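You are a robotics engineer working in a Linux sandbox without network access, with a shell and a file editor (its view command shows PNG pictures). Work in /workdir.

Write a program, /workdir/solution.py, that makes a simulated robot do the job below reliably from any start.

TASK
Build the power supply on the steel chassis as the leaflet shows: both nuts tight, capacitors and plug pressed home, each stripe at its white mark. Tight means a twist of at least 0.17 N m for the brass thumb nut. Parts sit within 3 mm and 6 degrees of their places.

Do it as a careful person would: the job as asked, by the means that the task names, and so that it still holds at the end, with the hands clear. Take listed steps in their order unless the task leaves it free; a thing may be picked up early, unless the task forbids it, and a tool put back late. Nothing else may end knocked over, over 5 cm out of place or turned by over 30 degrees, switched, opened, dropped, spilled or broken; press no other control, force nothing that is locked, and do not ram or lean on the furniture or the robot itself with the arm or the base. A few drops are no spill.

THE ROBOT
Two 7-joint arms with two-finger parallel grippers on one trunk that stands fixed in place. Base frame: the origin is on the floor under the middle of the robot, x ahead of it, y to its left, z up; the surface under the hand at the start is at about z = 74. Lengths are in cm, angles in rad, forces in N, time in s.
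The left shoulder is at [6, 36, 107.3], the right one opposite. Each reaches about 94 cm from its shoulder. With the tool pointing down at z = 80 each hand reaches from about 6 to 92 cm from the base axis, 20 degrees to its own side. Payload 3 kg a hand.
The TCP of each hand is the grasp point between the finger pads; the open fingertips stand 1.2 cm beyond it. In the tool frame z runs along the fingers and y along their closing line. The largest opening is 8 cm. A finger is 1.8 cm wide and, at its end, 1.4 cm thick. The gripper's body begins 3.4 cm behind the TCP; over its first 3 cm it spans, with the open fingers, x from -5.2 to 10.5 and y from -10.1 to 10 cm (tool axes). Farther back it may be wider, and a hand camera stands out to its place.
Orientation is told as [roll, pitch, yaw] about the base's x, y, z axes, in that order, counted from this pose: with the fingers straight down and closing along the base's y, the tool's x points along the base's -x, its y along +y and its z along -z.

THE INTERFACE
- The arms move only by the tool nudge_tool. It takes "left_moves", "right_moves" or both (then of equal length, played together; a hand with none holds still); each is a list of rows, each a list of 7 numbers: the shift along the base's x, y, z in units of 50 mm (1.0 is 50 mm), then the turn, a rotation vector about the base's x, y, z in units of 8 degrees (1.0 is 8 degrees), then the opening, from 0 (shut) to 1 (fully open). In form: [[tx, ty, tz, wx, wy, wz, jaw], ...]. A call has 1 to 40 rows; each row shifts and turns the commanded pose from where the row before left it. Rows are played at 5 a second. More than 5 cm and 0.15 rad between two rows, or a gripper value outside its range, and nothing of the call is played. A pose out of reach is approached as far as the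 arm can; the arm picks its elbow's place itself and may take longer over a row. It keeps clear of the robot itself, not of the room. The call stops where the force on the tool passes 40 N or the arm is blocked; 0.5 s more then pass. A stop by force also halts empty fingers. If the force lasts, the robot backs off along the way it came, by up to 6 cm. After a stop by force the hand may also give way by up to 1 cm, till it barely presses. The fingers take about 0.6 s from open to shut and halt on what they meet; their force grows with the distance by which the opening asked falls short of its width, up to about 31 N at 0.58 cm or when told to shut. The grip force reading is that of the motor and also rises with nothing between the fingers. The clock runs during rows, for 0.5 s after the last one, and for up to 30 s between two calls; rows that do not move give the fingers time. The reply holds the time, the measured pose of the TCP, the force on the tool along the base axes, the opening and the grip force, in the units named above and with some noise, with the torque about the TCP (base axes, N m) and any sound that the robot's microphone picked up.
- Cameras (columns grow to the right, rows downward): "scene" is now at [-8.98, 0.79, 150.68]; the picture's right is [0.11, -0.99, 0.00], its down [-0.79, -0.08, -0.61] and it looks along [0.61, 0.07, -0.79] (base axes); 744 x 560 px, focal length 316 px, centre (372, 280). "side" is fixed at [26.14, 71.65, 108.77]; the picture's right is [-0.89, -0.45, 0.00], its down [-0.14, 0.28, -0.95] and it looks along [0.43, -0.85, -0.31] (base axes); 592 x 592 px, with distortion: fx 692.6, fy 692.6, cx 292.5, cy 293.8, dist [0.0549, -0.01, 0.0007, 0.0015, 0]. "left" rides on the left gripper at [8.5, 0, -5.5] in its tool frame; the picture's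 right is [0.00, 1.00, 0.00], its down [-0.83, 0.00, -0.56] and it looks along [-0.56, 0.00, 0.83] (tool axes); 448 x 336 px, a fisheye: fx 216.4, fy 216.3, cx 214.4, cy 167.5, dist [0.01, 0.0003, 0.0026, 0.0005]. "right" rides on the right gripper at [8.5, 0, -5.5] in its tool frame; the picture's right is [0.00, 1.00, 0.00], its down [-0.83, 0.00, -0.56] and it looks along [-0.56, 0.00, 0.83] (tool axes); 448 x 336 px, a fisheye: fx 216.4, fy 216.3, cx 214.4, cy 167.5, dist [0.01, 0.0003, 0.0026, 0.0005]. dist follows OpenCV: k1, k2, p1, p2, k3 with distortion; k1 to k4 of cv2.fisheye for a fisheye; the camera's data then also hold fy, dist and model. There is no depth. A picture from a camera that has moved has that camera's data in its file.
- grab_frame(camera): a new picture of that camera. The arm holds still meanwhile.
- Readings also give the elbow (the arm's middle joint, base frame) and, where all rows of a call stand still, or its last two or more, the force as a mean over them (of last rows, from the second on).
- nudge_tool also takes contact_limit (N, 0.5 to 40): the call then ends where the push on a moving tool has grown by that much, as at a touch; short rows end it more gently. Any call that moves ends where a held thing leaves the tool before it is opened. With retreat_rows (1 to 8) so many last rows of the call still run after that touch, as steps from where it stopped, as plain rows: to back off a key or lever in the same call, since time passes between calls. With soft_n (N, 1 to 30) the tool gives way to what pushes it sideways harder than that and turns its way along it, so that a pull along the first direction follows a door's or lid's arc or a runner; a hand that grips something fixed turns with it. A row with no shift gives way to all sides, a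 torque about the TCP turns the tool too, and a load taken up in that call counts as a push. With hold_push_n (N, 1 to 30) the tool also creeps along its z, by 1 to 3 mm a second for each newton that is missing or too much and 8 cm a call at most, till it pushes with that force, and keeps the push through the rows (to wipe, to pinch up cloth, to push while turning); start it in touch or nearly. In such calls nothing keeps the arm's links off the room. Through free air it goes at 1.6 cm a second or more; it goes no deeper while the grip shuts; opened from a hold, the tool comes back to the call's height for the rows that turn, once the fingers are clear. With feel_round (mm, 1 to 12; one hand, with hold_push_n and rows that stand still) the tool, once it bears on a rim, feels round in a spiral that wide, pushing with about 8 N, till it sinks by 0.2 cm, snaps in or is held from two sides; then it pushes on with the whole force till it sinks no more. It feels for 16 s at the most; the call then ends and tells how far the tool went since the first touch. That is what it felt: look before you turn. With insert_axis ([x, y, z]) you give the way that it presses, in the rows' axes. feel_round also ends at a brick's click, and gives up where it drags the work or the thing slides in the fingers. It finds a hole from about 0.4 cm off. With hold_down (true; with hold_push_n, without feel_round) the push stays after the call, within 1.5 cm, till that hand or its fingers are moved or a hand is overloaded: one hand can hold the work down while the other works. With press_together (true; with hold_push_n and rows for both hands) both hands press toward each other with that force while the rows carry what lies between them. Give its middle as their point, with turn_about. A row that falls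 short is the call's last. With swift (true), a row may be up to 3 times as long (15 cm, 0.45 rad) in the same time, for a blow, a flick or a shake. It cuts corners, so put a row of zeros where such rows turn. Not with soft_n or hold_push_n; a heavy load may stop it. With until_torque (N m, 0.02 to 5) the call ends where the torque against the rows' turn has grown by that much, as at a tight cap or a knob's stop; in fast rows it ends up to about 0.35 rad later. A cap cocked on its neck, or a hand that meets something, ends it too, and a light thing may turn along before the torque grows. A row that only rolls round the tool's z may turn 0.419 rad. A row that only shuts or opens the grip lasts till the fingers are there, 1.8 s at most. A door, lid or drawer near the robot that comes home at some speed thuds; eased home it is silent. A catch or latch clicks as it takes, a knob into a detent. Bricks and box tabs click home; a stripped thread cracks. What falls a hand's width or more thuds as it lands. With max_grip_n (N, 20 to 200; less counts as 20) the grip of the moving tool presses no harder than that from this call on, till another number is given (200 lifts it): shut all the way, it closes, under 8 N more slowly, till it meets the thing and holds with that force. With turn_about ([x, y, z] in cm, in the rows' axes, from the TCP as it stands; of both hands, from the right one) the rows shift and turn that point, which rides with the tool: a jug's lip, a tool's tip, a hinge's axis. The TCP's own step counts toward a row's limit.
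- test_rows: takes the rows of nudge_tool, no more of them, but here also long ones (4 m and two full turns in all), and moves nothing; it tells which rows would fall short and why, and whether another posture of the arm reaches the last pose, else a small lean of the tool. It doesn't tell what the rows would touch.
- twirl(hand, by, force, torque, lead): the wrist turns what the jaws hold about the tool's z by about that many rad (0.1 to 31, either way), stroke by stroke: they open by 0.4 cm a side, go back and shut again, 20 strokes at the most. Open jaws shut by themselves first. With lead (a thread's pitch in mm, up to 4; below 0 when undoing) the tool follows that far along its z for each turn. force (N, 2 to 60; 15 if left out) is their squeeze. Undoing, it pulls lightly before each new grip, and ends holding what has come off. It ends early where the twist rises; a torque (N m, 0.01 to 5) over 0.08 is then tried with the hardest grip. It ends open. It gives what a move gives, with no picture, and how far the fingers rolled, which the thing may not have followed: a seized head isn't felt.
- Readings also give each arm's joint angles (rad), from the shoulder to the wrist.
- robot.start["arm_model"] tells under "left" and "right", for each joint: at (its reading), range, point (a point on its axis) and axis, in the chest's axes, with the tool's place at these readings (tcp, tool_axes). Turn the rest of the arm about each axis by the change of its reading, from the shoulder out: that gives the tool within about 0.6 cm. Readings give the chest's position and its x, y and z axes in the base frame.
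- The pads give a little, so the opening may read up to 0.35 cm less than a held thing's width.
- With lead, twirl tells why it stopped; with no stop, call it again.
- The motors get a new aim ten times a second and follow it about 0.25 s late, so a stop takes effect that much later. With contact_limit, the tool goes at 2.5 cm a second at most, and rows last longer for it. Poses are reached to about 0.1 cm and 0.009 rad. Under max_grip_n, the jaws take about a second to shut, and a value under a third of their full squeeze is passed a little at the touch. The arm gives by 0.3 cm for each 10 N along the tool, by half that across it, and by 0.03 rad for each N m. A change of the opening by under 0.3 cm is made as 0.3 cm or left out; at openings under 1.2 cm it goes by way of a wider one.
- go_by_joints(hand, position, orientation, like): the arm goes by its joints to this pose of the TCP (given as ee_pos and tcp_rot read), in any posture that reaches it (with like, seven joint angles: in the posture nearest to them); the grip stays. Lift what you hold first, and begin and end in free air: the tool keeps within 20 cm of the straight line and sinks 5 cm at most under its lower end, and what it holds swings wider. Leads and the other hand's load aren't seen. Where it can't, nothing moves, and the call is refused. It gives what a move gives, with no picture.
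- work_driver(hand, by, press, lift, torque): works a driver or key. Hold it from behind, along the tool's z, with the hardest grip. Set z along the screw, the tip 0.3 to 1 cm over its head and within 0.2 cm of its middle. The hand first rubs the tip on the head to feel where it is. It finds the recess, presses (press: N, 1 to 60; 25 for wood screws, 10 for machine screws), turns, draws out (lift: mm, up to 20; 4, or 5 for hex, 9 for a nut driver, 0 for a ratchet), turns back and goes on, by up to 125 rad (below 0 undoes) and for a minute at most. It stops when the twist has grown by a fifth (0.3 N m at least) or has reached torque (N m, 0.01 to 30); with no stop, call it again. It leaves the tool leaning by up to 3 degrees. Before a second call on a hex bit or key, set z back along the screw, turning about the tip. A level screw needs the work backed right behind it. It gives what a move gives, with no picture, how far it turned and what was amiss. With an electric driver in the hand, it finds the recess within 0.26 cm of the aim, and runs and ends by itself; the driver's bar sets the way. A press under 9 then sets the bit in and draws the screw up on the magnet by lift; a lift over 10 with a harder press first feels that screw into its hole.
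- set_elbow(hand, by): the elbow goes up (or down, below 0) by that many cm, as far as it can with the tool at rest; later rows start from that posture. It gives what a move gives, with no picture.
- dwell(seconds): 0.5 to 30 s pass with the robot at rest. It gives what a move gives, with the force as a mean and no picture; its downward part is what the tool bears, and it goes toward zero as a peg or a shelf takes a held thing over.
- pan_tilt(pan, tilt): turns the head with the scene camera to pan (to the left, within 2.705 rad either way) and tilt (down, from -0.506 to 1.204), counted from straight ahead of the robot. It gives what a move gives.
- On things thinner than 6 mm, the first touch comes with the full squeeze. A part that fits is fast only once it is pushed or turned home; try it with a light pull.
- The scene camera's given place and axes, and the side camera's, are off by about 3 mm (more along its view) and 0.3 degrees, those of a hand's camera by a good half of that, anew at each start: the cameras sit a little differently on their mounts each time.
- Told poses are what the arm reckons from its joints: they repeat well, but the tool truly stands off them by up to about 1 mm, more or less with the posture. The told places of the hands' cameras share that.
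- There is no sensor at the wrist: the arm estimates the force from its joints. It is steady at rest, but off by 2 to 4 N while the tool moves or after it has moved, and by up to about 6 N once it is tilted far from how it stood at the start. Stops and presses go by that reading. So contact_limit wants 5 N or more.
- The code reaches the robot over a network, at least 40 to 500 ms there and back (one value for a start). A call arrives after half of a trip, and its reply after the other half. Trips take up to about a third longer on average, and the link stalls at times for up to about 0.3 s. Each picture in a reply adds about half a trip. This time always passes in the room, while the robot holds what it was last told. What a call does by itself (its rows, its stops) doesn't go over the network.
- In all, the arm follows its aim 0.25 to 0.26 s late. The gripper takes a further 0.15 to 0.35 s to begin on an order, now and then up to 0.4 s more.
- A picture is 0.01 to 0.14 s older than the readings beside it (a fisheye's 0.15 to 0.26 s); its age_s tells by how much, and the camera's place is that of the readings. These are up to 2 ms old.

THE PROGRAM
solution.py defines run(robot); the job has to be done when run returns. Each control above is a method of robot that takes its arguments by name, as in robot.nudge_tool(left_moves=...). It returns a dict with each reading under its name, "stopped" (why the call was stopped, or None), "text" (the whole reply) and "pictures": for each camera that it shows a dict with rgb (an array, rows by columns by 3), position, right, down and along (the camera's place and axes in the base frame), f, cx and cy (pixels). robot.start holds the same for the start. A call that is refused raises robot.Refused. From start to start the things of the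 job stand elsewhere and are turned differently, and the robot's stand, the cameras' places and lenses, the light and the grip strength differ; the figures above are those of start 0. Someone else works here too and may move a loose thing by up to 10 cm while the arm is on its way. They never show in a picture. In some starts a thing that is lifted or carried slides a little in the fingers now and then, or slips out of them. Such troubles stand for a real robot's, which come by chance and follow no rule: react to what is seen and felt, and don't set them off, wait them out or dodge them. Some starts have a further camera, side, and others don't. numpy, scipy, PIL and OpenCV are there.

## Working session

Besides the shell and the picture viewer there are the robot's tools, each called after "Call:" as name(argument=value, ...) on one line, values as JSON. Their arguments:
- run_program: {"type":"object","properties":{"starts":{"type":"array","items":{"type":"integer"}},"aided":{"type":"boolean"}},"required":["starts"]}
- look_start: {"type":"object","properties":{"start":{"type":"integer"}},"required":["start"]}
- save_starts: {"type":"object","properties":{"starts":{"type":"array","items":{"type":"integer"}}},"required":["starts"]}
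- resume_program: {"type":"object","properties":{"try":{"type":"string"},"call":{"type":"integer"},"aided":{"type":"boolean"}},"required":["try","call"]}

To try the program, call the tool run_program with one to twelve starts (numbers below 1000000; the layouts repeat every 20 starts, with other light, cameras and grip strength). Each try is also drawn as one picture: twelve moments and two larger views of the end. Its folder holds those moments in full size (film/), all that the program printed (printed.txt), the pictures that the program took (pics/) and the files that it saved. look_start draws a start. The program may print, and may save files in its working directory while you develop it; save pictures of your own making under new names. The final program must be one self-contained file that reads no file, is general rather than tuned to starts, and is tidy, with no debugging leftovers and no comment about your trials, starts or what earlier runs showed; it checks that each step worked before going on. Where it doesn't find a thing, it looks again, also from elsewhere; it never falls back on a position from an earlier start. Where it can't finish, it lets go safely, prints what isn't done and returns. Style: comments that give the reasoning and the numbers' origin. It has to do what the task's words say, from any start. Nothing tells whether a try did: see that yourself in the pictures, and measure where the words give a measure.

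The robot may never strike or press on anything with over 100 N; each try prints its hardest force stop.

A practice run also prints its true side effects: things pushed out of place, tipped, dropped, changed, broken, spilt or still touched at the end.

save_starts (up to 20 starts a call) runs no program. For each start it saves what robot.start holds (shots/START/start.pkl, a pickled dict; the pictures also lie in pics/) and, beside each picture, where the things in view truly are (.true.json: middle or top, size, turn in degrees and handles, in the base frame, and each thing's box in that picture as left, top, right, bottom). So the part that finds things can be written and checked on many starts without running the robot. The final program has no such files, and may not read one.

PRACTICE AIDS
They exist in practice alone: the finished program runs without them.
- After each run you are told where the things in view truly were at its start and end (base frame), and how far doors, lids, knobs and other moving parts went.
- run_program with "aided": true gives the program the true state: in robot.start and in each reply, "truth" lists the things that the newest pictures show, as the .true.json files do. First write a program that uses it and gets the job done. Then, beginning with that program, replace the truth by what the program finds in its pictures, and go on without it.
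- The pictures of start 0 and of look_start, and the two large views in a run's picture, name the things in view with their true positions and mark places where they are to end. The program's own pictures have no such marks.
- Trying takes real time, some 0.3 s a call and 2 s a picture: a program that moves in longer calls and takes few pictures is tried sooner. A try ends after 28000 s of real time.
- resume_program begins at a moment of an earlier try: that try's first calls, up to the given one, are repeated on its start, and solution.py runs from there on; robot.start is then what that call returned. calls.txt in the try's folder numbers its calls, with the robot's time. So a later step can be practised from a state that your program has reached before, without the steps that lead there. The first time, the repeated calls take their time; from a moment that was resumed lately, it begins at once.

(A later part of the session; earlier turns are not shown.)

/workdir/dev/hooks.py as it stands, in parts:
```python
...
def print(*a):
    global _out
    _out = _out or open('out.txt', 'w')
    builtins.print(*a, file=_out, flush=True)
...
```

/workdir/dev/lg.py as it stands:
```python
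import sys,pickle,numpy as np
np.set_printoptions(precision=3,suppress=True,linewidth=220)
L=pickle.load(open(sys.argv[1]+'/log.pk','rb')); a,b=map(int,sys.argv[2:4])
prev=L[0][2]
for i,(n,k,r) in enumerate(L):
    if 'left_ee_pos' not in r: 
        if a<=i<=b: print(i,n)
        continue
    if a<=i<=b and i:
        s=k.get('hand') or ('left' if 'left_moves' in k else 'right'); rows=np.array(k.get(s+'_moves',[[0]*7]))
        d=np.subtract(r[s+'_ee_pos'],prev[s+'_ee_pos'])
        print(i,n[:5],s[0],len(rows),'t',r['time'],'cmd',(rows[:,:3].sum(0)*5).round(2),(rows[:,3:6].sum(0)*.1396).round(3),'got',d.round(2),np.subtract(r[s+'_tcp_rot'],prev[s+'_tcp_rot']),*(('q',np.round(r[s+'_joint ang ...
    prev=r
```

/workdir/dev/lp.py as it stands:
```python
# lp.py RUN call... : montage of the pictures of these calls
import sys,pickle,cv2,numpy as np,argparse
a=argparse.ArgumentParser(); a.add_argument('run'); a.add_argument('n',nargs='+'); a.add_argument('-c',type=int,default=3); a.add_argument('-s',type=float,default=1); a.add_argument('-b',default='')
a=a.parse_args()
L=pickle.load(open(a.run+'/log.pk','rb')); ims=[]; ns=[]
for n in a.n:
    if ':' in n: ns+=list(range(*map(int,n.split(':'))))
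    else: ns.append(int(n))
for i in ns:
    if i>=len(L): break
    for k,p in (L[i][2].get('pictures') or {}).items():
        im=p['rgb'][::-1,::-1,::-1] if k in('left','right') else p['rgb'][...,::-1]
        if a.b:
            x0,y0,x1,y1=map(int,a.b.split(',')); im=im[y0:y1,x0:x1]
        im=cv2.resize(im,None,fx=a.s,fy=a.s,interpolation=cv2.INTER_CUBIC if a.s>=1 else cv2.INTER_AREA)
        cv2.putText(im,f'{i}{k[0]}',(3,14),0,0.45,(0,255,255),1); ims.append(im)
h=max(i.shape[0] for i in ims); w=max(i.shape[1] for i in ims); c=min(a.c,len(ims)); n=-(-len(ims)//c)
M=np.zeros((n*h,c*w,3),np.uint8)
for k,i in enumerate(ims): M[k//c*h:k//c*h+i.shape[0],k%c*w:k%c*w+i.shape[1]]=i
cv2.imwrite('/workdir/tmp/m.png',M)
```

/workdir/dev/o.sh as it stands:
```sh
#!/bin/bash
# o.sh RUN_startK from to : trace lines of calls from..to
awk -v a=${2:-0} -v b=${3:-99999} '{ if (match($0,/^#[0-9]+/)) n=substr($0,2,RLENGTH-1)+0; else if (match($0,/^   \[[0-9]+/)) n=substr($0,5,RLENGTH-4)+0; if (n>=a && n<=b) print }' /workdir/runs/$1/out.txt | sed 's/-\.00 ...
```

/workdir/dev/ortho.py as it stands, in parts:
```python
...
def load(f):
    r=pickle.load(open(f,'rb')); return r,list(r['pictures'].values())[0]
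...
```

```bash
cd /workdir; for s in 21 22 28; do echo == $s; W=150 dev/o.sh 014_start$s | grep -E "move =|Trying|Not done|SLID|AGAIN|felt|END|lack|block" | sed 's/move ===== //' | grep -v "base wooden\|search"; done
```

```text
== 21
#82 rubber disc left thread grip 0 gap 0.80 bite 0.69 cost 3.31 [57.13 19.91 3.00 -1.05 0 0] [59.84 4.01 2.40 -1.47 0 0]
#121 transformer left thread grip 0 gap 0.80 bite 0.90 cost 2.29 [41.17 16.35 1.60 -1.57 0 0] [59.88 3.99 3.50 -1.47 0 0]
#158 rubber disc left thread grip 0 gap 0.80 bite 0.74 cost 2.59 [50.18 21.05 2.95 -1.31 0 0] [59.87 3.99 5.65 -1.47 0 0]
#196 steel disc left thread grip 0 gap 0.80 bite 0.74 cost 2.69 [64.01 18.78 2.95 -1.05 0 0] [59.87 3.99 5.95 -1.47 0 0]
#233 heat sink left thread grip 2 gap 0.80 bite 0.87 cost 2.62 [39.92 -7.56 1.40 -.65 0 0] [58.93 -1.93 3.00 -1.73 0 0]
Trying again: the heat sink is not where it was.
#256 heat sink right thread grip 1 gap 0.80 bite 0.87 cost 2.21 [44.24 -1.47 1.40 2.56 0 0] [58.30 -5.88 3.00 1.41 0 0]
#276 SLID heat s [58.58 -4.01 9.07] err[-.02 .09 -.03] y-99 4.40 0.59 1.22 [-.20 0 .06 0 0 0]
#294 rectifier right thread grip 0 gap 0.80 bite 0.72 cost 2.80 [43.18 -16.37 1.34 2.00 0 0] [58.53 -3.88 3.14 1.41 0 0]
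#336 thumb nut right screw grip 0 gap 0.80 bite 0.90 cost 2.48 [38.61 -21.27 2.55 1.31 0 0] [58.54 -3.87 5.25 1.41 0 0]
#368 felt r p[58.51 -3.93 5.69] F[0.6 3.  0.4] w2.25 [.03 .01 -.47]
#394 thumb nut right screw grip 0 gap 0.80 bite 0.90 cost 2.94 [40.04 -27.76 2.55 1.05 0 0] [59.78 3.94 8.05 1.40 0 0]
#425 felt r p[59.73 3.99 8.39] F[-0.4 -0.3  1.8] w2.3 [-.05 .04 -.36]
#458 block [.90 308.46] [.89 328.46] [-.05 -10.18] [.18 27.38]
#458 plug right lay grip 1 gap 0.80 bite 0.50 cost 4.48 [47.74 -24.81 2.02 -.12 0 0] [42.00 5.10 2.02 3.14 0 0]
#476 SLID plug [42.15 5.48 1.58] err[.05 -.02 .18] y0 t90 1.68 1.30 1.60 [.16 .01 -.17 0 .04 0]
#491 plug left stand grip 0 gap 0.80 bite 0.48 cost 9.18 [41.88 4.34 1.97 -1.57 .96 0] [52.83 -23.70 3.02 -.06 -.61 0]
#529 capacitor right lay grip 0 gap 0.80 bite 0.80 cost 3.58 [53.98 -33.59 1.49 .78 0 0] [43.35 3.66 1.49 -1.05 0 0]
#547 SLID capaci [53.30 -34.28 1.68] err[-.10 .02 .18] y-66 t90 2.85 0.71 0.88 [.11 .03 -.16 0 0 .01]
Trying again: the right hand fell short.
#576 capacitor right lay grip 0 gap 0.80 bite 0.80 cost 3.08 [54.20 -33.76 1.49 .78 0 0] [43.35 3.66 1.49 -1.05 0 0]
#596 SLID capaci [53.23 -34.61 1.06] err[-.27 -.21 -.44] y-45 t90 2.85 0.62 0.85 [.32 0 -.12 0 .32 0]
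Trying again: the right hand fell short.
#625 capacitor right lay grip 0 gap 0.80 bite 0.80 cost 3.08 [54.29 -33.89 1.49 .78 0 0] [43.35 3.66 1.49 -1.05 0 0]
#643 SLID capaci [53.42 -34.64 .97] err[-.18 -.14 -.53] y-45 t90 2.85 0.40 0.80 [.16 .02 -.06 0 .34 .01]
Trying again: the right hand fell short.
#672 capacitor right lay grip 0 gap 0.80 bite 0.80 cost 3.08 [54.67 -34.19 1.52 .78 0 0] [43.35 3.66 1.52 -1.05 0 0]
#690 SLID capaci [53.88 -35.05 1.58] err[-.22 -.15 .08] y-45 t90 2.85 0.38 0.62 [.20 0 -.66 0 .33 0]
Trying again: the right hand fell short.
#719 capacitor right lay grip 0 gap 0.80 bite 0.80 cost 3.08 [54.79 -34.19 1.52 .79 0 0] [43.35 3.66 1.52 -1.05 0 0]
#737 SLID capaci [53.98 -34.98 1.52] err[-.22 -.08 .02] y-44 t90 2.85 0.46 0.76 [.14 .04 -.60 0 .33 .01]
Trying again: the right hand fell short.
#766 capacitor right lay grip 0 gap 0.80 bite 0.80 cost 3.08 [54.79 -34.19 1.52 .80 0 0] [43.35 3.66 1.52 -1.05 0 0]
#784 SLID capaci [54.17 -34.80 1.39] err[-.03 .10 -.11] y-44 t90 2.85 0.39 0.68 [-.15 .01 -.47 0 .33 0]
Trying again: the right hand fell short.
#813 capacitor right lay grip 0 gap 0.80 bite 0.80 cost 3.07 [54.80 -34.20 1.52 .80 0 0] [43.35 3.66 1.52 -1.05 0 0]
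#831 SLID capaci [54.00 -35.13 1.60] err[-.30 -.23 .10] y-43 t90 2.85 0.39 0.60 [.26 0 -.69 0 .34 0]
Trying again: the right hand fell short.
#860 capacitor right lay grip 0 gap 0.80 bite 0.80 cost 3.07 [54.86 -34.26 1.52 .82 0 0] [43.35 3.66 1.52 -1.05 0 0]
#878 SLID capaci [54.01 -35.22 1.65] err[-.29 -.32 .15] y-43 t90 2.85 0.38 0.63 [.33 -.06 -.73 0 .33 -.02]
Trying again: the right hand fell short.
Not done: capacitor
END 892 156 1850.7 362.920348201
== 22
#78 rubber disc left thread grip 0 gap 0.80 bite 0.69 cost 2.95 [47.99 28.90 3.00 -1.05 0 0] [52.29 12.43 2.40 -1.31 0 0]
#116 transformer left thread grip 0 gap 0.80 bite 0.90 cost 1.89 [37.68 12.01 1.60 -1.57 0 0] [52.41 12.48 3.50 -1.31 0 0]
Trying again: the transformer is not where it was.
#133 transformer left thread grip 0 gap 0.80 bite 0.90 cost 1.94 [39.75 17.39 1.60 -1.31 0 0] [52.41 12.48 3.50 -1.31 0 0]
#171 rubber disc left thread grip 0 gap 0.80 bite 0.74 cost 2.61 [41.24 30.80 2.95 -.79 0 0] [52.37 12.47 5.65 -1.31 0 0]
#214 steel disc left thread grip 0 gap 0.80 bite 0.74 cost 2.13 [54.70 27.00 2.95 -1.05 0 0] [52.40 12.49 5.95 -1.31 0 0]
#252 heat sink left thread grip 1 gap 0.80 bite 0.87 cost 2.92 [39.92 -23.24 1.40 -2.92 0 0] [52.36 2.48 3.00 -1.57 0 0]
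Trying again: the chassis is not where it was.
#304 heat sink right lay grip 2 gap 0.80 bite 0.73 cost 5.19 [30.93 -19.78 7.24 -.01 .96 0] [37.77 15.07 2.30 1.83 -.61 0]
Trying again: the heat sink is not where it was.
#319 heat sink right thread grip 2 gap 0.80 bite 0.87 cost 2.67 [41.32 -23.37 1.40 .26 0 0] [52.39 6.53 2.94 1.57 0 0]
#355 rectifier right thread grip 0 gap 0.80 bite 0.68 cost 2.89 [41.39 -2.78 1.38 2.39 0 0] [52.31 4.48 3.18 1.57 0 0]
#393 thumb nut right screw grip 0 gap 0.80 bite 0.90 cost 3.14 [30.50 -15.78 2.55 1.57 0 0] [52.32 4.47 5.25 1.57 0 0]
#417 SLID thumb  [52.31 4.38 5.06] err[.01 -.12 .06] 2.26 -0.09 1.31 [.14 .01 .28 0 .01 0]
#424 felt r p[52.31 4.35 6.20] F[ 1.8  1.8 -0.8] w2.22 [.25 .01 -.64]
#450 thumb nut right screw grip 0 gap 0.80 bite 0.90 cost 2.56 [40.40 -13.29 2.55 1.57 0 0] [52.29 12.37 8.05 1.56 0 0]
#476 felt r p[52.28 12.27 8.45] F[ 0.8 -1.6  0.3] w2.26 [.11 .04 -.43]
#509 block [.90 786.69] [.92 743.51] [.38 279.12] [.65 377.90]
#509 plug left stand grip 0 gap 0.80 bite 0.60 cost 8.18 [39.60 -7.30 1.97 -1.57 -.61 0] [47.20 -15.42 2.96 -3.14 .96 0]
#554 capacitor right lay grip 0 gap 0.80 bite 0.80 cost 2.78 [52.59 -25.42 1.49 2.13 0 0] [38.35 -10.59 1.49 2.09 0 0]
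#576 SLID capaci [37.63 -9.24 1.25] err[-.27 .46 -1.05] y-155 t90 2.86 0.17 0.48 [-.52 -.03 1.39 0 .25 .01]
#579 SLID capaci [37.73 -9.62 1.88] err[-.67 .98 -1.02] y-80 t104 2.86 0.47 0.58 [-.30 .09 .21 0 0 -.02]
#596 capacitor right lay grip 0 gap 0.80 bite 0.80 cost 2.24 [39.25 -11.19 1.49 2.09 0 0] [38.35 -10.59 1.49 2.09 0 0]
#624 capacitor right stand grip 0 gap 0.80 bite 0.60 cost 5.30 [38.38 -10.54 1.97 -1.04 .96 0] [54.31 -15.92 4.10 1.57 -.61 0]
#637 SLID capaci [37.91 -9.72 1.25] err[-.09 -.02 -.25] y31 t90 2.92 0.61 0.71 [-.11 .01 .19 0 .01 .01]
#641 SLID capaci [54.28 -10.29 7.51] err[-.02 .21 .01] y-105 t35 2.92 0.38 0.56 [-.50 .06 .06 -.01 -.29 .02]
#646 SLID capaci [54.31 -15.62 4.65] err[.01 .08 .05] y-102 t16 2.92 0.34 0.72 [.62 -.03 -.23 .01 .28 0]
#664 capacitor right lay grip 1 gap 0.80 bite 0.90 cost 3.41 [61.72 -22.11 2.91 1.05 0 0] [38.05 -10.07 2.91 3.67 0 0]
#694 capacitor right stand grip 0 gap 0.80 bite 0.44 cost 8.07 [39.15 -11.36 2.18 -1.04 .96 0] [59.78 -14.96 5.17 -.78 -.62 0]
#711 SLID capaci [63.63 -18.69 8.97] err[.13 -.09 -.03] y122 t35 2.86 0.75 0.93 [-.14 .09 .12 0 .01 .04]
Trying again: the wooden block is not where it was.
#739 capacitor right press grip 0 gap 0.80 bite 0.80 cost 2.81 [54.28 -15.47 3.97 2.72 0 0] [55.62 -3.09 5.10 -.27 0 0]
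#766 felt r p[55.66 -3.10 5.49] F[2.7 2.5 4. ] w2.96 [-.04 -.01 -.37]
#784 capacitor right press grip 0 gap 0.80 bite 0.80 cost 2.33 [55.63 -3.06 5.10 1.58 0 0] [55.62 -3.12 5.10 1.56 0 0]
Trying again: the chassis is not where it was.
Trying again: the chassis was not found.
Trying again: the chassis was not found.
Trying again: the chassis was not found.
Not done: capacitor
END 1063 226 2478.8 401.781165366
== 28
#78 rubber disc left thread grip 0 gap 0.80 bite 0.69 cost 3.00 [46.86 27.87 3.00 -.79 0 0] [44.37 1.18 2.40 -1.65 0 0]
#130 transformer left thread grip 0 gap 0.80 bite 0.90 cost 1.80 [31.00 1.44 1.60 -1.83 0 0] [44.49 1.19 3.50 -1.64 0 0]
#173 rubber disc left thread grip 0 gap 0.80 bite 0.74 cost 2.64 [40.04 26.26 2.95 -1.05 0 0] [44.49 1.23 5.65 -1.64 0 0]
#214 steel disc left thread grip 0 gap 0.80 bite 0.74 cost 2.15 [53.66 29.47 2.95 -1.05 0 0] [44.47 1.22 5.95 -1.65 0 0]
#255 heat sink left thread grip 1 gap 0.80 bite 0.87 cost 2.62 [30.89 15.23 1.40 -1.75 0 0] [44.96 7.19 3.00 -1.65 0 0]
#297 rectifier left thread grip 0 gap 0.80 bite 0.68 cost 3.10 [55.90 1.32 1.38 -3.08 0 0] [45.10 9.18 3.18 -1.64 0 0]
#322 SLID rectif [45.11 9.03 4.99] err[.01 -.17 -.11] y-94 2.80 0.40 0.52 [-.17 .02 .07 .01 0 .01]
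#339 thumb nut left screw grip 0 gap 0.80 bite 0.90 cost 1.75 [31.68 -10.65 2.55 -2.09 0 0] [45.07 9.18 5.25 -1.38 0 0]
#371 felt l p[45.00 9.28 5.63] F[-0.3 -5.1  9.5] w2.24 [.07 -.08 -.40]
#399 thumb nut left screw grip 0 gap 0.80 bite 0.90 cost 1.80 [39.59 -8.72 2.55 -1.83 0 0] [44.33 1.54 8.05 -1.60 0 0]
#426 felt l p[44.25 1.58 8.54] F[-6.9 -2.  10.7] w2.38 [.01 -.08 -.44]
#462 block [.90 267.72] [0 0] [-.02 -4.78] [0 0]
#462 plug right lay grip 1 gap 0.80 bite 0.50 cost 4.26 [51.76 -6.51 2.02 1.59 0 0] [32.90 -9.75 2.02 1.57 0 0]
#492 plug left stand grip 0 gap 0.80 bite 0.60 cost 7.79 [33.52 -9.76 1.97 -3.15 -.61 0] [38.46 -20.70 2.96 -2.98 .96 0]
Trying again: the wooden block is not where it was.
#567 capacitor right press grip 0 gap 0.80 bite 0.80 cost 2.83 [51.38 -18.57 4.17 .17 0 0] [41.18 17.28 5.10 3.07 0 0]
Trying again: the chassis is not where it was.
#617 capacitor left press grip 0 gap 0.80 bite 0.80 cost 3.75 [51.47 -18.61 4.17 -2.99 0 0] [41.15 17.26 5.02 -.07 0 0]
#642 SLID capaci [49.83 16.66 8.33] err[.03 -.04 .03] y-96 3.00 1.25 1.53 [-.03 .02 .07 0 .01 -.07]
Trying again: the chassis is not where it was.
#728 capacitor left press grip 0 gap 0.80 bite 0.80 cost 3.78 [51.61 -18.80 4.17 -2.98 0 0] [41.17 17.26 4.99 -.07 0 0]
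#753 SLID capaci [49.73 16.53 7.48] err[.03 -.07 -.02] y-95 2.88 0.02 1.46 [-.03 0 .99 0 .01 -.05]
Trying again: the chassis is not where it was.
#839 capacitor right press grip 0 gap 0.80 bite 0.80 cost 3.31 [51.68 -18.69 4.17 -.04 0 0] [41.16 17.26 5.00 2.81 0 0]
Trying again: the chassis is not where it was.
Not done: capacitor
END 873 163 1900.0 283.164639355
```

```bash
cd /workdir && W=150 dev/o.sh 014_start21 529 600; python3 dev/lg.py runs/014_start21 547 560 q | cut -c1-190; python3 dev/lp.py runs/014_start21 529:549 576:597 -c 4 -s 1.3 -b 100,30,350,300
```

```text
#529 base wooden [59.94 -24.17 .69] err[-.06 .03 -.01] y-94 0.80 [-.06 .05 -.01 0 0 .01]
#529 part plug [54.23 -23.82 1.95] err[.03 -.02 .05] y86 0.81 1.65 [-.03 -.01 0 0 0 0]
#529 move ===== capacitor right lay grip 0 gap 0.80 bite 0.80 cost 3.58 [53.98 -33.59 1.49 .78 0 0] [43.35 3.66 1.49 -1.05 0 0]
   [530 t=1158.1]  | left hand out of reach, approached as far as the arm can: row 5 (row 5: the arm is stretched; short by 3.2 cm and 0.0 rad)
   [531 t=1164.1] the force on the tool passed its limit at 51 N (the readings are from after the stop) (hand on the o | right hand out of reach, appr
#535 part capaci [53.39 -34.17 1.49] err[.09 .03 -.01] y-135 t90 0.90 1.16 [.03 .07 0 0 0 0]
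#542 part capaci [53.36 -34.19 1.53] err[.06 .01 .03] y-135 t90 0.92 1.15 [-.03 -.01 .04 0 0 -.01]
#545 shut r p[54.03 -33.57 1.52] F[-1.  -0.7  1.9] w2.85 [.04 -.02 -.01 0 0 0]
#547 SLID capaci [53.30 -34.28 1.68] err[-.10 .02 .18] y-66 t90 2.85 0.71 0.88 [.11 .03 -.16 0 0 .01]
   [549 t=1188.5]  | right hand out of reach, approached as far as the arm can: row 6 (row 6: the arm would meet the other arm; short by 1.5 cm and 0.
   [551 t=1190.5]  | right hand out of reach, approached as far as the arm can: row 1 (row 1: the arm would meet the other arm; short by 2.3 cm and 0.
Trying again: the right hand fell short.
   [558 t=1203.1] touch
   [559 t=1204.3] touch
   [572 t=1222.3]  | right hand out of reach, approached as far as the arm can: row 4 (row 4: the arm would meet the other arm; short by 2.5 cm and 0.
   [574 t=1224.0]  | right hand out of reach, approached as far as the arm can: row 1 (row 1: the arm would meet the other arm; short by 2.9 cm and 0.
#576 search capacitor [53.56 -34.38 1.58] err[-.04 .02 .08] y-45 t90 tilt 90 [.85 .85 .79 .46]
#576 move ===== capacitor right lay grip 0 gap 0.80 bite 0.80 cost 3.08 [54.20 -33.76 1.49 .78 0 0] [43.35 3.66 1.49 -1.05 0 0]
   [577 t=1253.4]  | right hand out of reach, approached as far as the arm can: row 3 (row 3: the arm would meet the other arm; short by 0.3 cm and 0.
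   [579 t=1255.1]  | right hand out of reach, approached as far as the arm can: row 1 (row 1: the arm would meet the other arm; short by 0.6 cm and 0.
   [580 t=1255.9]  | right hand out of reach, approached as far as the arm can: row 1 (row 1: the arm would meet the other arm; short by 2.5 cm and 0.
#582 part capaci [53.60 -34.42 1.49] err[0 -.02 -.01] y-45 t90 0.69 0.65 [.03 -.03 0 0 0 -.01]
#589 part capaci [53.53 -34.33 1.51] err[-.07 .07 .01] y-45 t90 0.82 0.77 [-.05 .07 .02 0 0 .02]
#594 shut r p[54.12 -33.73 1.47] F[-0.1 -0.4  4. ] w2.85 [-.05 -.02 -.04 -.01 0 .01]
#596 SLID capaci [53.23 -34.61 1.06] err[-.27 -.21 -.44] y-45 t90 2.85 0.62 0.85 [.32 0 -.12 0 .32 0]
   [598 t=1284.8]  | right hand out of reach, approached as far as the arm can: row 6 (row 6: the arm would meet the other arm; short by 0.9 cm and 0.
   [600 t=1286.6]  | right hand out of reach, approached as far as the arm can: row 1 (row 1: the arm would meet the other arm; short by 2.5 cm and 0.
Trying again: the right hand fell short.
547 grab_frame
548 nudge r 5 t 1185.9 cmd [0.  0.  1.5] [0. 0. 0.] got [-0.05  0.    1.47] [0. 0. 0.] q [ 2.32 -0.64 -2.4   2.35 -0.98  0.5  -0.04]  
549 nudge r 20 t 1188.5 cmd [-10.58  37.12   2.85] [ 0.003 -0.003 -1.817] got [-1.6   5.42  2.83] [ 0.002 -0.002 -0.27 ] q [ 2.39 -0.53 -2.34  2.42 -0.86  0.5   0.27]  
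550 set_e r 1 t 1189.7 cmd [0 0 0] [0. 0. 0.] got [0.   0.02 0.02] [0. 0. 0.] q [ 2.67 -0.42 -2.59  2.45 -0.58  0.39  0.08]  {'hand': 'right', 'by': 30}
551 nudge r 15 t 1190.5 cmd [-8.98 31.67  0.  ] [ 0.002 -0.001 -1.547] got [ 0.   -0.01 -0.01] [0. 0. 0.] q [ 2.67 -0.42 -2.59  2.45 -0.58  0.39  0.08]  
552 nudge r 5 t 1192.1 cmd [0.  0.  1.5] [0. 0. 0.] got [-0.04  0.01  1.52] [0. 0. 0.] q [ 2.52 -0.41 -2.44  2.45 -0.63  0.44  0.11]  
553 nudge r 6 t 1194.7 cmd [ 1.69 -5.44  0.  ] [-0.003  0.     0.27 ] got [ 1.76 -5.32 -0.04] [ 0.001 -0.002  0.274] q [ 2.32 -0.48 -2.36  2.4  -0.73  0.5  -0.22]  
554 set_e r 1 t 1196.0 cmd [0 0 0] [0. 0. 0.] got [-0.02  0.02  0.03] [-0.001  0.     0.   ] q [ 2.72 -0.35 -2.72  2.44 -0.36  0.4  -0.47]  {'hand': 'right', 'by': 30}
555 nudge r 2 t 1197.0 cmd [-0.05 -0.14  0.01] [-0.004  0.001 -0.004] got [-0.05 -0.19  0.07] [-0.006  0.005 -0.009] q [ 2.73 -0.35 -2.73  2.44 -0.37  0.4  -0.45]  
556 nudge r 3 t 1198.2 cmd [ 0.    0.   -3.89] [0. 0. 0.] got [-0.01 -0.01 -3.88] [0. 0. 0.] q [ 2.67 -0.48 -2.71  2.4  -0.6   0.36 -0.29]  
557 nudge r 2 t 1199.2 cmd [ 0.01  0.06 -0.01] [0.004 0.002 0.005] got [ 0.03  0.13 -0.03] [0.007 0.002 0.007] q [ 2.65 -0.49 -2.69  2.39 -0.61  0.37 -0.29]  {'contact_limit': 10}
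558 nudge r 16 t 1203.1 cmd [ 0.    0.   -2.28] [0. 0. 0.] got [-0.02 -0.08 -1.99] [0. 0. 0.] q [ 2.32 -0.69 -2.41  2.32 -1.05  0.52 -0.  ] STOP {'contact_limit': 6}
559 nudge r 2 t 1204.3 cmd [ 0.    0.   -0.29] [0. 0. 0.] got [0.   0.01 0.  ] [0. 0. 0.] q [ 2.32 -0.7  -2.41  2.32 -1.05  0.52 -0.  ] STOP {'contact_limit': 6}
560 nudge r 3 t 1205.7 cmd [0. 0. 0.] [0. 0. 0.] got [0. 0. 0.] [0. 0. 0.] q [ 2.32 -0.7  -2.41  2.32 -1.05  0.52 -0.  ]  
```

View /workdir/tmp/m.png

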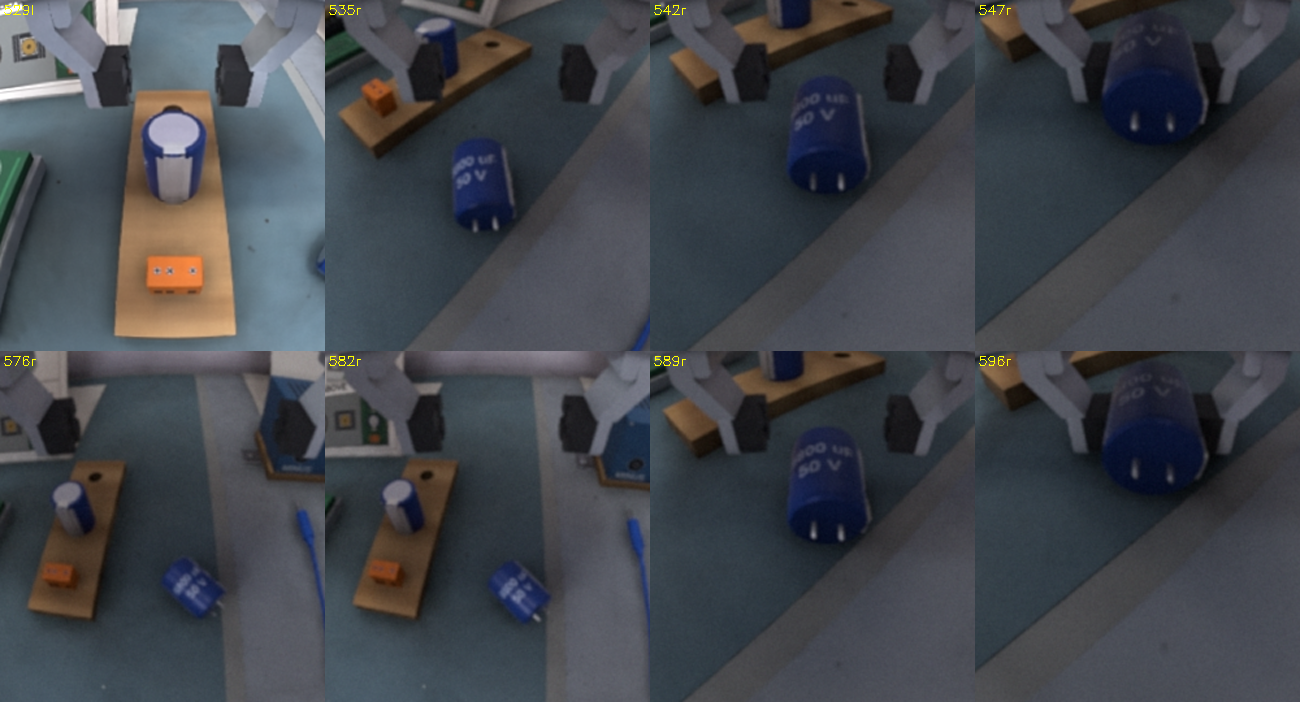

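```bash
cd /workdir && python3 - <<'EOF'
import pickle,numpy as np
L=pickle.load(open('runs/014_start21/log.pk','rb'))
for i in (530,531): print(L[i][2]['stopped'], [l for l in L[i][2]['text'].split('\n') if 'reach' in l])
print(np.round(L[0][2]['arm_model']['right']['range'],2).tolist())
for i,(n,k,r) in enumerate(L):
    if n=='set_elbow' or i in (491,492,493,494,527,530,531,532,533):
        if i>535: break
        s=k.get('hand') or ('left' if 'left_moves' in k else 'right'); j=i-1
        while 'left_ee_pos' not in L[j][2]: j-=1
        print(i,n[:3],s[0],np.round(r[s+'_ee_pos']),np.round(L[j][2][s+'_joint angles'],1),np.round(L[j][2][s+'_elbow']),'->',np.round(r[s+'_joint angles'],1),np.round(r[s+'_elbow']))
print(L[531][2]['left_ee_pos'],L[531][2]['left_joint angles'],L[531][2]['left_tcp_rot'])
EOF
```

```text
None ['left hand out of reach, approached as far as the arm can: row 5 (row 5: the arm is stretched; short by 3.2 cm and 0.0 rad)']
stopped in row 15 (left hand): the force on the tool passed its limit at 51 N (the readings are from after the stop) (hand on the other arm); the commanded pose is now the measured one ['right hand out of reach, approached as far as the arm can: row 14 (row 14: the arm would meet the other arm; short by 2.7 cm and 0.052 rad)']
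[[-2.86, 2.86], [-1.73, 1.73], [-2.86, 2.86], [0.1, 3.04], [-2.86, 2.86], [-0.58, 3.12], [-3.65, 2.08]]
2 set l [ 31.  60. 102.] [-0.3 -0.6 -0.4  2.8 -0.3  1.  -0.5] [ -7.  35. 137.] -> [-0.5 -0.6 -0.3  2.8 -0.2  1.  -0.6] [ -5.  33. 138.]
13 set r [37. -7. 94.] [ 0.4 -0.2  0.4  2.6  0.1  0.7  0.7] [  7. -32. 140.] -> [ 0.4 -0.2  0.4  2.6  0.1  0.7  0.7] [  7. -32. 140.]
26 set l [37. 12. 94.] [ 0.2 -0.3  0.5  2.7  0.2  0.7  0.5] [  3.  32. 140.] -> [ 0.2 -0.3  0.5  2.7  0.2  0.7  0.5] [  3.  32. 140.]
53 set l [ 57. -11.  84.] [ 0.2  0.9  0.7  1.6 -0.7  0.9 -0.6] [ 33.  25. 122.] -> [ 0.5  0.8  0.3  1.6 -0.3  0.8 -0.8] [ 29.  21. 125.]
58 set l [ 58. -11.  84.] [ 0.3  0.8  0.6  1.6 -0.5  0.9 -2.2] [ 32.  24. 123.] -> [ 0.5  0.8  0.3  1.6 -0.3  0.8 -2.4] [ 29.  20. 125.]
74 set r [ 58. -11.  84.] [-0.3  0.6  0.7  2.1 -0.6  0.7 -0.5] [ 29. -37. 130.] -> [-0.   0.5  0.5  2.1 -0.4  0.6 -0.7] [ 27. -33. 132.]
79 set r [ 57. -11.  84.] [-0.3  0.6  0.7  2.1 -0.6  0.7 -2.1] [ 29. -37. 130.] -> [ 0.   0.5  0.4  2.1 -0.4  0.6 -2.3] [ 27. -32. 132.]
123 set l [41. 11. 84.] [ 0.1  0.2  0.4  2.6 -0.2  0.4 -0.8] [ 18.  31. 137.] -> [ 0.1  0.2  0.4  2.6 -0.2  0.4 -0.8] [ 18.  31. 137.]
242 set r [ 47. -16.  99.] [-0.6 -0.3  1.   2.5  0.3  0.9  0.2] [  6. -27. 139.] -> [-0.5 -0.2  0.9  2.5  0.2  0.8  0.3] [  7. -29. 139.]
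248 set r [42. -9. 90.] [-0.4  0.   1.1  2.6 -0.   0.6  0.7] [ 13. -31. 139.] -> [-0.4  0.   1.1  2.6 -0.   0.6  0.7] [ 13. -31. 139.]
253 set r [48. -2. 90.] [-0.2  0.4  0.9  2.2 -0.4  0.7  1. ] [ 23. -33. 135.] -> [-0.1  0.3  0.7  2.3 -0.3  0.7  0.9] [ 22. -31. 136.]
258 set r [38.  2. 90.] [-0.4  0.5  1.2  2.4 -0.7  0.7 -1.2] [ 24. -35. 134.] -> [-0.1  0.3  1.   2.4 -0.4  0.6 -1.4] [ 19. -31. 137.]
488 set r [37.  5. 82.] [ 0.1  0.5  0.8  2.3 -0.7  0.6 -1.7] [ 26. -28. 132.] -> [ 0.4  0.4  0.4  2.3 -0.4  0.5 -1.9] [ 22. -25. 133.]Traceback (most recent call last):
  File "<stdin>", line 10, in <module>
KeyError: 'right_ee_pos'
```

```bash
cd /workdir && python3 - <<'EOF'
import pickle,numpy as np
L=pickle.load(open('runs/014_start21/log.pk','rb'))
for i,(n,k,r) in enumerate(L):
    if 489<i<536 and n!='grab_frame' and (n=='set_elbow' or i in (492,493,494,527,530,531,532,533)):
        s=k.get('hand') or ('left' if 'left_moves' in k else 'right')
        print(i,n[:3],s[0],np.round(r[s+'_ee_pos']),np.round(r[s+'_tcp_rot'],1),np.round(r[s+'_joint angles'],1),np.round(r[s+'_elbow']))
EOF
python3 dev/lg.py runs/014_start21 530 531; ls runs/014_start21/film
```

```text
492 nud r [ 31. -60.  99.] [0. 0. 0.] [-0.9 -0.5  0.2  2.8  0.1  0.9 -0.8] [  2. -28. 139.]
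493 nud l [42.  0. 99.] [-0.   0.  -1.6] [ 0.7 -0.   0.1  2.3  0.   0.9 -0.8] [ 12.  30. 139.]
494 nud l [42.  0. 82.] [ 0.  -0.  -1.6] [ 0.7  0.4  0.1  2.4 -0.   0.4 -0.8] [ 20.  23. 134.]
512 set l [ 53. -24.  84.] [ 0.  -0.6 -0.1] [ 1.1  0.8 -0.2  1.5 -0.7  0.5  1.5] [ 20.  10. 122.]
527 nud l [ 59. -24.  83.] [-0.  -0.  -0.1] [ 0.8  1.3  0.2  0.7 -0.2  1.2  0.8] [ 28.  12. 109.]
530 nud l [ 59. -24.  96.] [-0.  -0.  -0.1] [ 0.8  1.2  0.2  0.5 -0.2  1.5  0.8] [ 28.  12. 111.]
531 nud r [ 55. -34.  99.] [ 0.  -0.   0.7] [ 1.6 -0.9 -1.4  2.3 -1.   1.2  0. ] [ 15. -60. 128.]
532 set r [ 55. -35.  99.] [ 0.  -0.   0.7] [ 1.4 -0.4 -1.4  2.4 -0.5  0.9 -0.3] [ 13. -47. 137.]
533 nud r [ 55. -35.  82.] [ 0.  -0.   0.7] [ 2.2 -0.5 -2.2  2.4 -0.8  0.6 -0.1] [ 23. -49. 132.]
530 nudge l 33 t 1158.1 cmd [-28.29  84.12  15.58] [0.002 0.002 0.07 ] got [-0.12  0.09 12.44] [ 0.    -0.001  0.   ] p [59.17, -24.03, 95.89] F [-1.4, 0.1, -0.3] w 3.2  
531 nudge r 15 t 1164.1 cmd [26.31 29.53  0.  ] [-0.006 -0.004  0.781] got [23.8  25.64 -0.15] [ 0.007 -0.023  0.66 ] p [54.69, -34.27, 98.75] F [-0.1, -0.4, 2.6] w 4.58 STOP 
00_0s.png
01_37s.png
02_77s.png
03_169s.png
04_241s.png
05_339s.png
06_497s.png
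07_774s.png
08_1082s.png
09_1350s.png
10_1637s.png
11_1851s.png
```

View /workdir/runs/014_start21/film.png

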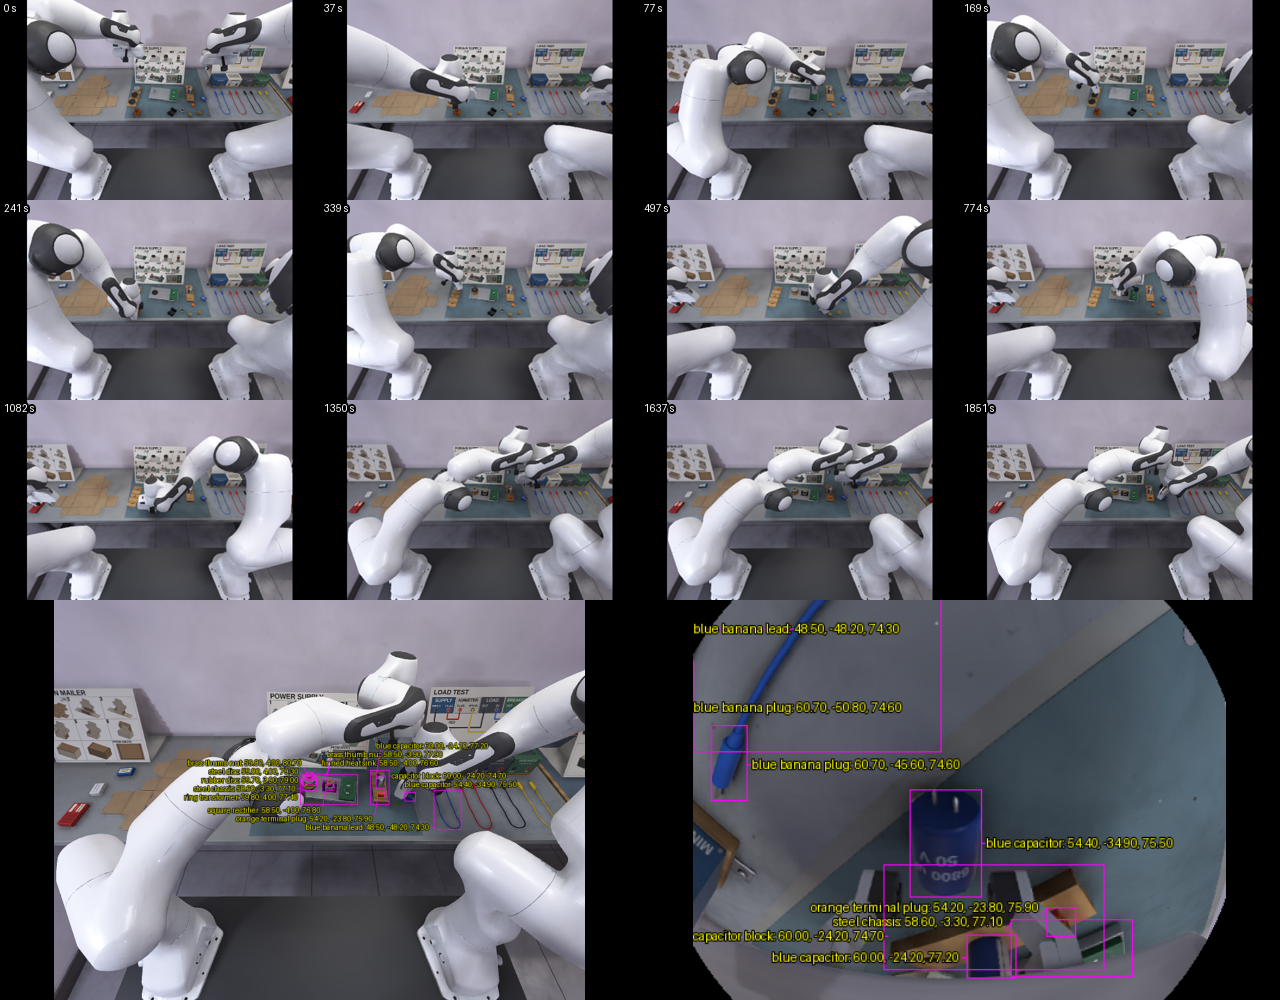

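```bash
cd /workdir && W=140 dev/o.sh 014_start22 266 276; W=140 dev/o.sh 014_start22 296 306;  W=140 dev/o.sh 014_start22 570 597;  W=140 dev/o.sh 014_start22 739 815; W=140 dev/o.sh 014_start28 567 595; python3 dev/lp.py runs/014_start22 270:276 574:580 637:647 755:785 -c 4 -s 0.75; cp tmp/m.png tmp/m1.png;  python3 dev/lp.py runs/014_start28 588:595 642 753 -c 4 -s 0.75; python3 -c "
import cv2,numpy as np
a,b=cv2.imread('tmp/m1.png'),cv2.imread('tmp/m.png'); c=np.zeros((b.shape[0],a.shape[1],3),np.uint8); c[:,:b.shape[1]]=b; cv2.imwrite('tmp/m.png',np.vstack([a,c]))"
```

```text
#266 shut l p[39.96 -23.28 1.48] F[0.8 0.5 0.9] w4.4 [.02 -.02 .03 0 0 0]
#268 hold heat s [41.90 -22.82 1.07] err[0 -.02 -.03] y13 4.40 1.28 1.30 [0 .01 .01 0 0 0]
   [270 t=504.9] the held thing left the tool
#272 hold heat s [41.87 -22.79 9.09] err[2.47 1.11 8.09] y15 0.00 0.01 0.09 [-.63 -.05 .30 .01 -.17 -.02]
#272 base chassi [52.36 5.08 3.10] err[-.04 -.02 0] y-90 0.00 [0 0 0 0 0 0]
Trying again: the chassis is not where it was.
#304 search heat sink [29.67 -19.78 5.24] err[-9.73 4.12 4.24] y15 tilt 90 [1.04 1.00 .96 .96]
#304 move ===== heat sink right lay grip 2 gap 0.80 bite 0.73 cost 5.19 [30.93 -19.78 7.24 -.01 .96 0] [37.77 15.07 2.30 1.83 -.61 0]
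#570 hold capaci [52.03 -24.71 1.48] err[.03 -.01 -.02] y-147 t90 2.87 0.49 0.52 [.05 -.02 -.06 0 0 .01]
#576 SLID capaci [37.63 -9.24 1.25] err[-.27 .46 -1.05] y-155 t90 2.86 0.17 0.48 [-.52 -.03 1.39 0 .25 .01]
#579 SLID capaci [37.73 -9.62 1.88] err[-.67 .98 -1.02] y-80 t104 2.86 0.47 0.58 [-.30 .09 .21 0 0 -.02]
#582 hold capaci [37.88 -9.78 1.95] err[-.62 .92 -1.05] y-81 t104 2.86 0.57 0.55 [-.11 -.01 .18 0 .02 0]
#589 down r p[38.92 -11.46 1.78] F[ 1.7  2.  -0.7] w2.86 [.06 -.03 .37]
#596 part capaci [38.80 -10.42 1.47] err[0 -.02 -.03] y31 t90 0.83 0.78 [.90 -.63 -.02 0 0 0]
#596 move ===== capacitor right lay grip 0 gap 0.80 bite 0.80 cost 2.24 [39.25 -11.19 1.49 2.09 0 0] [38.35 -10.59 1.49 2.09 0 0]
#739 search wooden block [54.27 -15.43 .57] err[-.03 .07 -.13] y-90 tilt 0 [1.25 1.25 1.20 .18]
#739 move ===== capacitor right press grip 0 gap 0.80 bite 0.80 cost 2.81 [54.28 -15.47 3.97 2.72 0 0] [55.62 -3.09 5.10 -.27 0 0]
#743 part capaci [54.23 -15.43 3.08] err[-.07 .07 -.12] y-101 0.79 1.53 [-.07 .04 0 0 0 -.02]
#748 part capaci [54.25 -15.43 3.15] err[-.05 .07 -.05] y-101 0.78 1.53 [.02 0 .07 0 0 .01]
#751 shut r p[54.27 -15.41 4.06] F[ 2.1  1.4 -1. ] w2.96 [.04 .02 .02 0 0 0]
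#753 hold capaci [54.26 -15.40 3.15] err[-.04 .10 -.05] y-101 2.96 0.77 1.24 [-.06 0 -.02 0 .01 .01]
#757 hold capaci [57.05 -4.36 8.60] err[.05 .04 0] y88 2.96 0.79 1.21 [-.01 .01 -.04 0 .01 .02]
#757 base chassi [52.23 4.95 3.09] err[.03 .05 -.01] y-91 0.91 [.03 .01 -.01 0 0 0]
#762 hold capaci [55.65 -3.08 5.65] err[.05 .02 -.05] y87 2.96 0.72 1.18 [0 .01 -.05 0 .01 .02]
   [764 t=1797.8] touch
   [765 t=1799.6] touch
#765 pins on r p[55.67 -3.11 5.65] F[ 1.3  0.2 -0.7] w2.95 0.53
   [766 t=1817.0]  | the right went: [0.0, -0.02, -0.17]
#766 felt r p[55.66 -3.10 5.49] F[2.7 2.5 4. ] w2.96 [-.04 -.01 -.37]
#766 down r p[55.66 -3.10 5.49] F[2.7 2.5 4. ] w2.96 [-.04 -.01 -.37]
#777 base chassi [52.21 4.92 3.09] err[.01 .02 -.01] y-91 0.92 [-.02 -.04 -.01 0 0 0]
#777 part capaci [55.62 -3.05 4.66] err[.02 .05 .06] y89 0.85 1.40 [-.05 .06 .45 0 0 .02]
   [781 t=1840.7] touch
   [782 t=1842.3] touch
#782 top r p[55.63 -3.05 8.28] F[ 1.1 -0.5 -1.9] w0.0 0.01
   [783 t=1845.0]  | heard: snap
#783 top r p[55.69 -3.04 7.82] F[-6.6 -6.  30.1] w0.0 -0.45
#784 seated? [-.07 .01 .45] 0.98 0.27
#784 move ===== capacitor right press grip 0 gap 0.80 bite 0.80 cost 2.33 [55.63 -3.06 5.10 1.58 0 0] [55.62 -3.12 5.10 1.56 0 0]
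#787 part capaci [55.59 -3.07 4.21] err[-.01 .03 .01] y89 0.85 1.64 [-.03 -.02 0 0 0 -.01]
#792 part capaci [55.59 -3.07 4.21] err[-.01 .03 .01] y89 0.91 1.70 [0 .01 0 0 0 0]
#795 shut r p[55.63 -3.04 5.13] F[ 1.3 -0.1 -1.6] w3.0 [.02 .03 .04 -.01 0 0]
#797 hold capaci [55.61 -3.07 4.21] err[.01 .03 .01] y89 3.00 1.45 1.60 [.08 .01 -.03 0 .02 0]
#801 hold capaci [52.32 1.82 8.90] err[-.08 .12 0] y89 3.00 1.15 1.38 [.12 .01 -.04 0 .02 .01]
#801 base chassi [52.76 4.49 3.05] err[3.66 -5.31 -2.55] y-92 t13 0.14 [-.20 -.39 -.05 0 0 -.09]
#801 base chassi [53.08 4.56 3.05] err[3.98 -5.24 -2.55] y-92 t13 0.21 [-.05 .12 -.05 0 0 -.05]
Trying again: the chassis is not where it was.
   [803 t=1879.6]  | heard: pop
#567 search wooden block [45.42 -19.53 .77] err[-.08 -.03 .07] y-81 tilt 0 [1.20 1.20 1.20 .37]
#567 move ===== capacitor right press grip 0 gap 0.80 bite 0.80 cost 2.83 [51.38 -18.57 4.17 .17 0 0] [41.18 17.28 5.10 3.07 0 0]
#571 part capaci [51.34 -18.59 3.28] err[-.16 -.09 .08] y99 0.76 1.67 [-.02 -.02 0 0 0 -.02]
#576 part capaci [51.35 -18.59 3.26] err[-.15 -.09 .06] y99 0.69 1.46 [.01 0 -.02 0 0 .01]
#579 shut r p[51.37 -18.57 4.19] F[-0.5  2.4 -1.3] w3.0 [0 .01 .04 0 .01 0]
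#581 hold capaci [51.35 -18.57 3.26] err[-.15 -.07 .06] y99 3.00 1.15 1.16 [-.14 .01 .07 0 .01 0]
#588 hold capaci [39.64 17.40 8.63] err[.04 -.10 .03] y-94 3.00 1.39 1.46 [-.09 0 .04 0 .01 0]
#588 base chassi [43.11 9.07 3.07] err[-.99 -.03 -.03] y86 0.18 [-1.02 0 -.03 0 0 0]
#588 base chassi [42.81 8.78 3.08] err[-1.29 -.32 -.02] y86 -0.50 [-.32 -.28 -.02 0 0 0]
#588 base chassi [42.55 8.80 3.10] err[-1.55 -.30 0] y86 -0.53 [-.28 .02 0 0 0 0]
Trying again: the chassis is not where it was.
   [595 t=1280.8] touch
```

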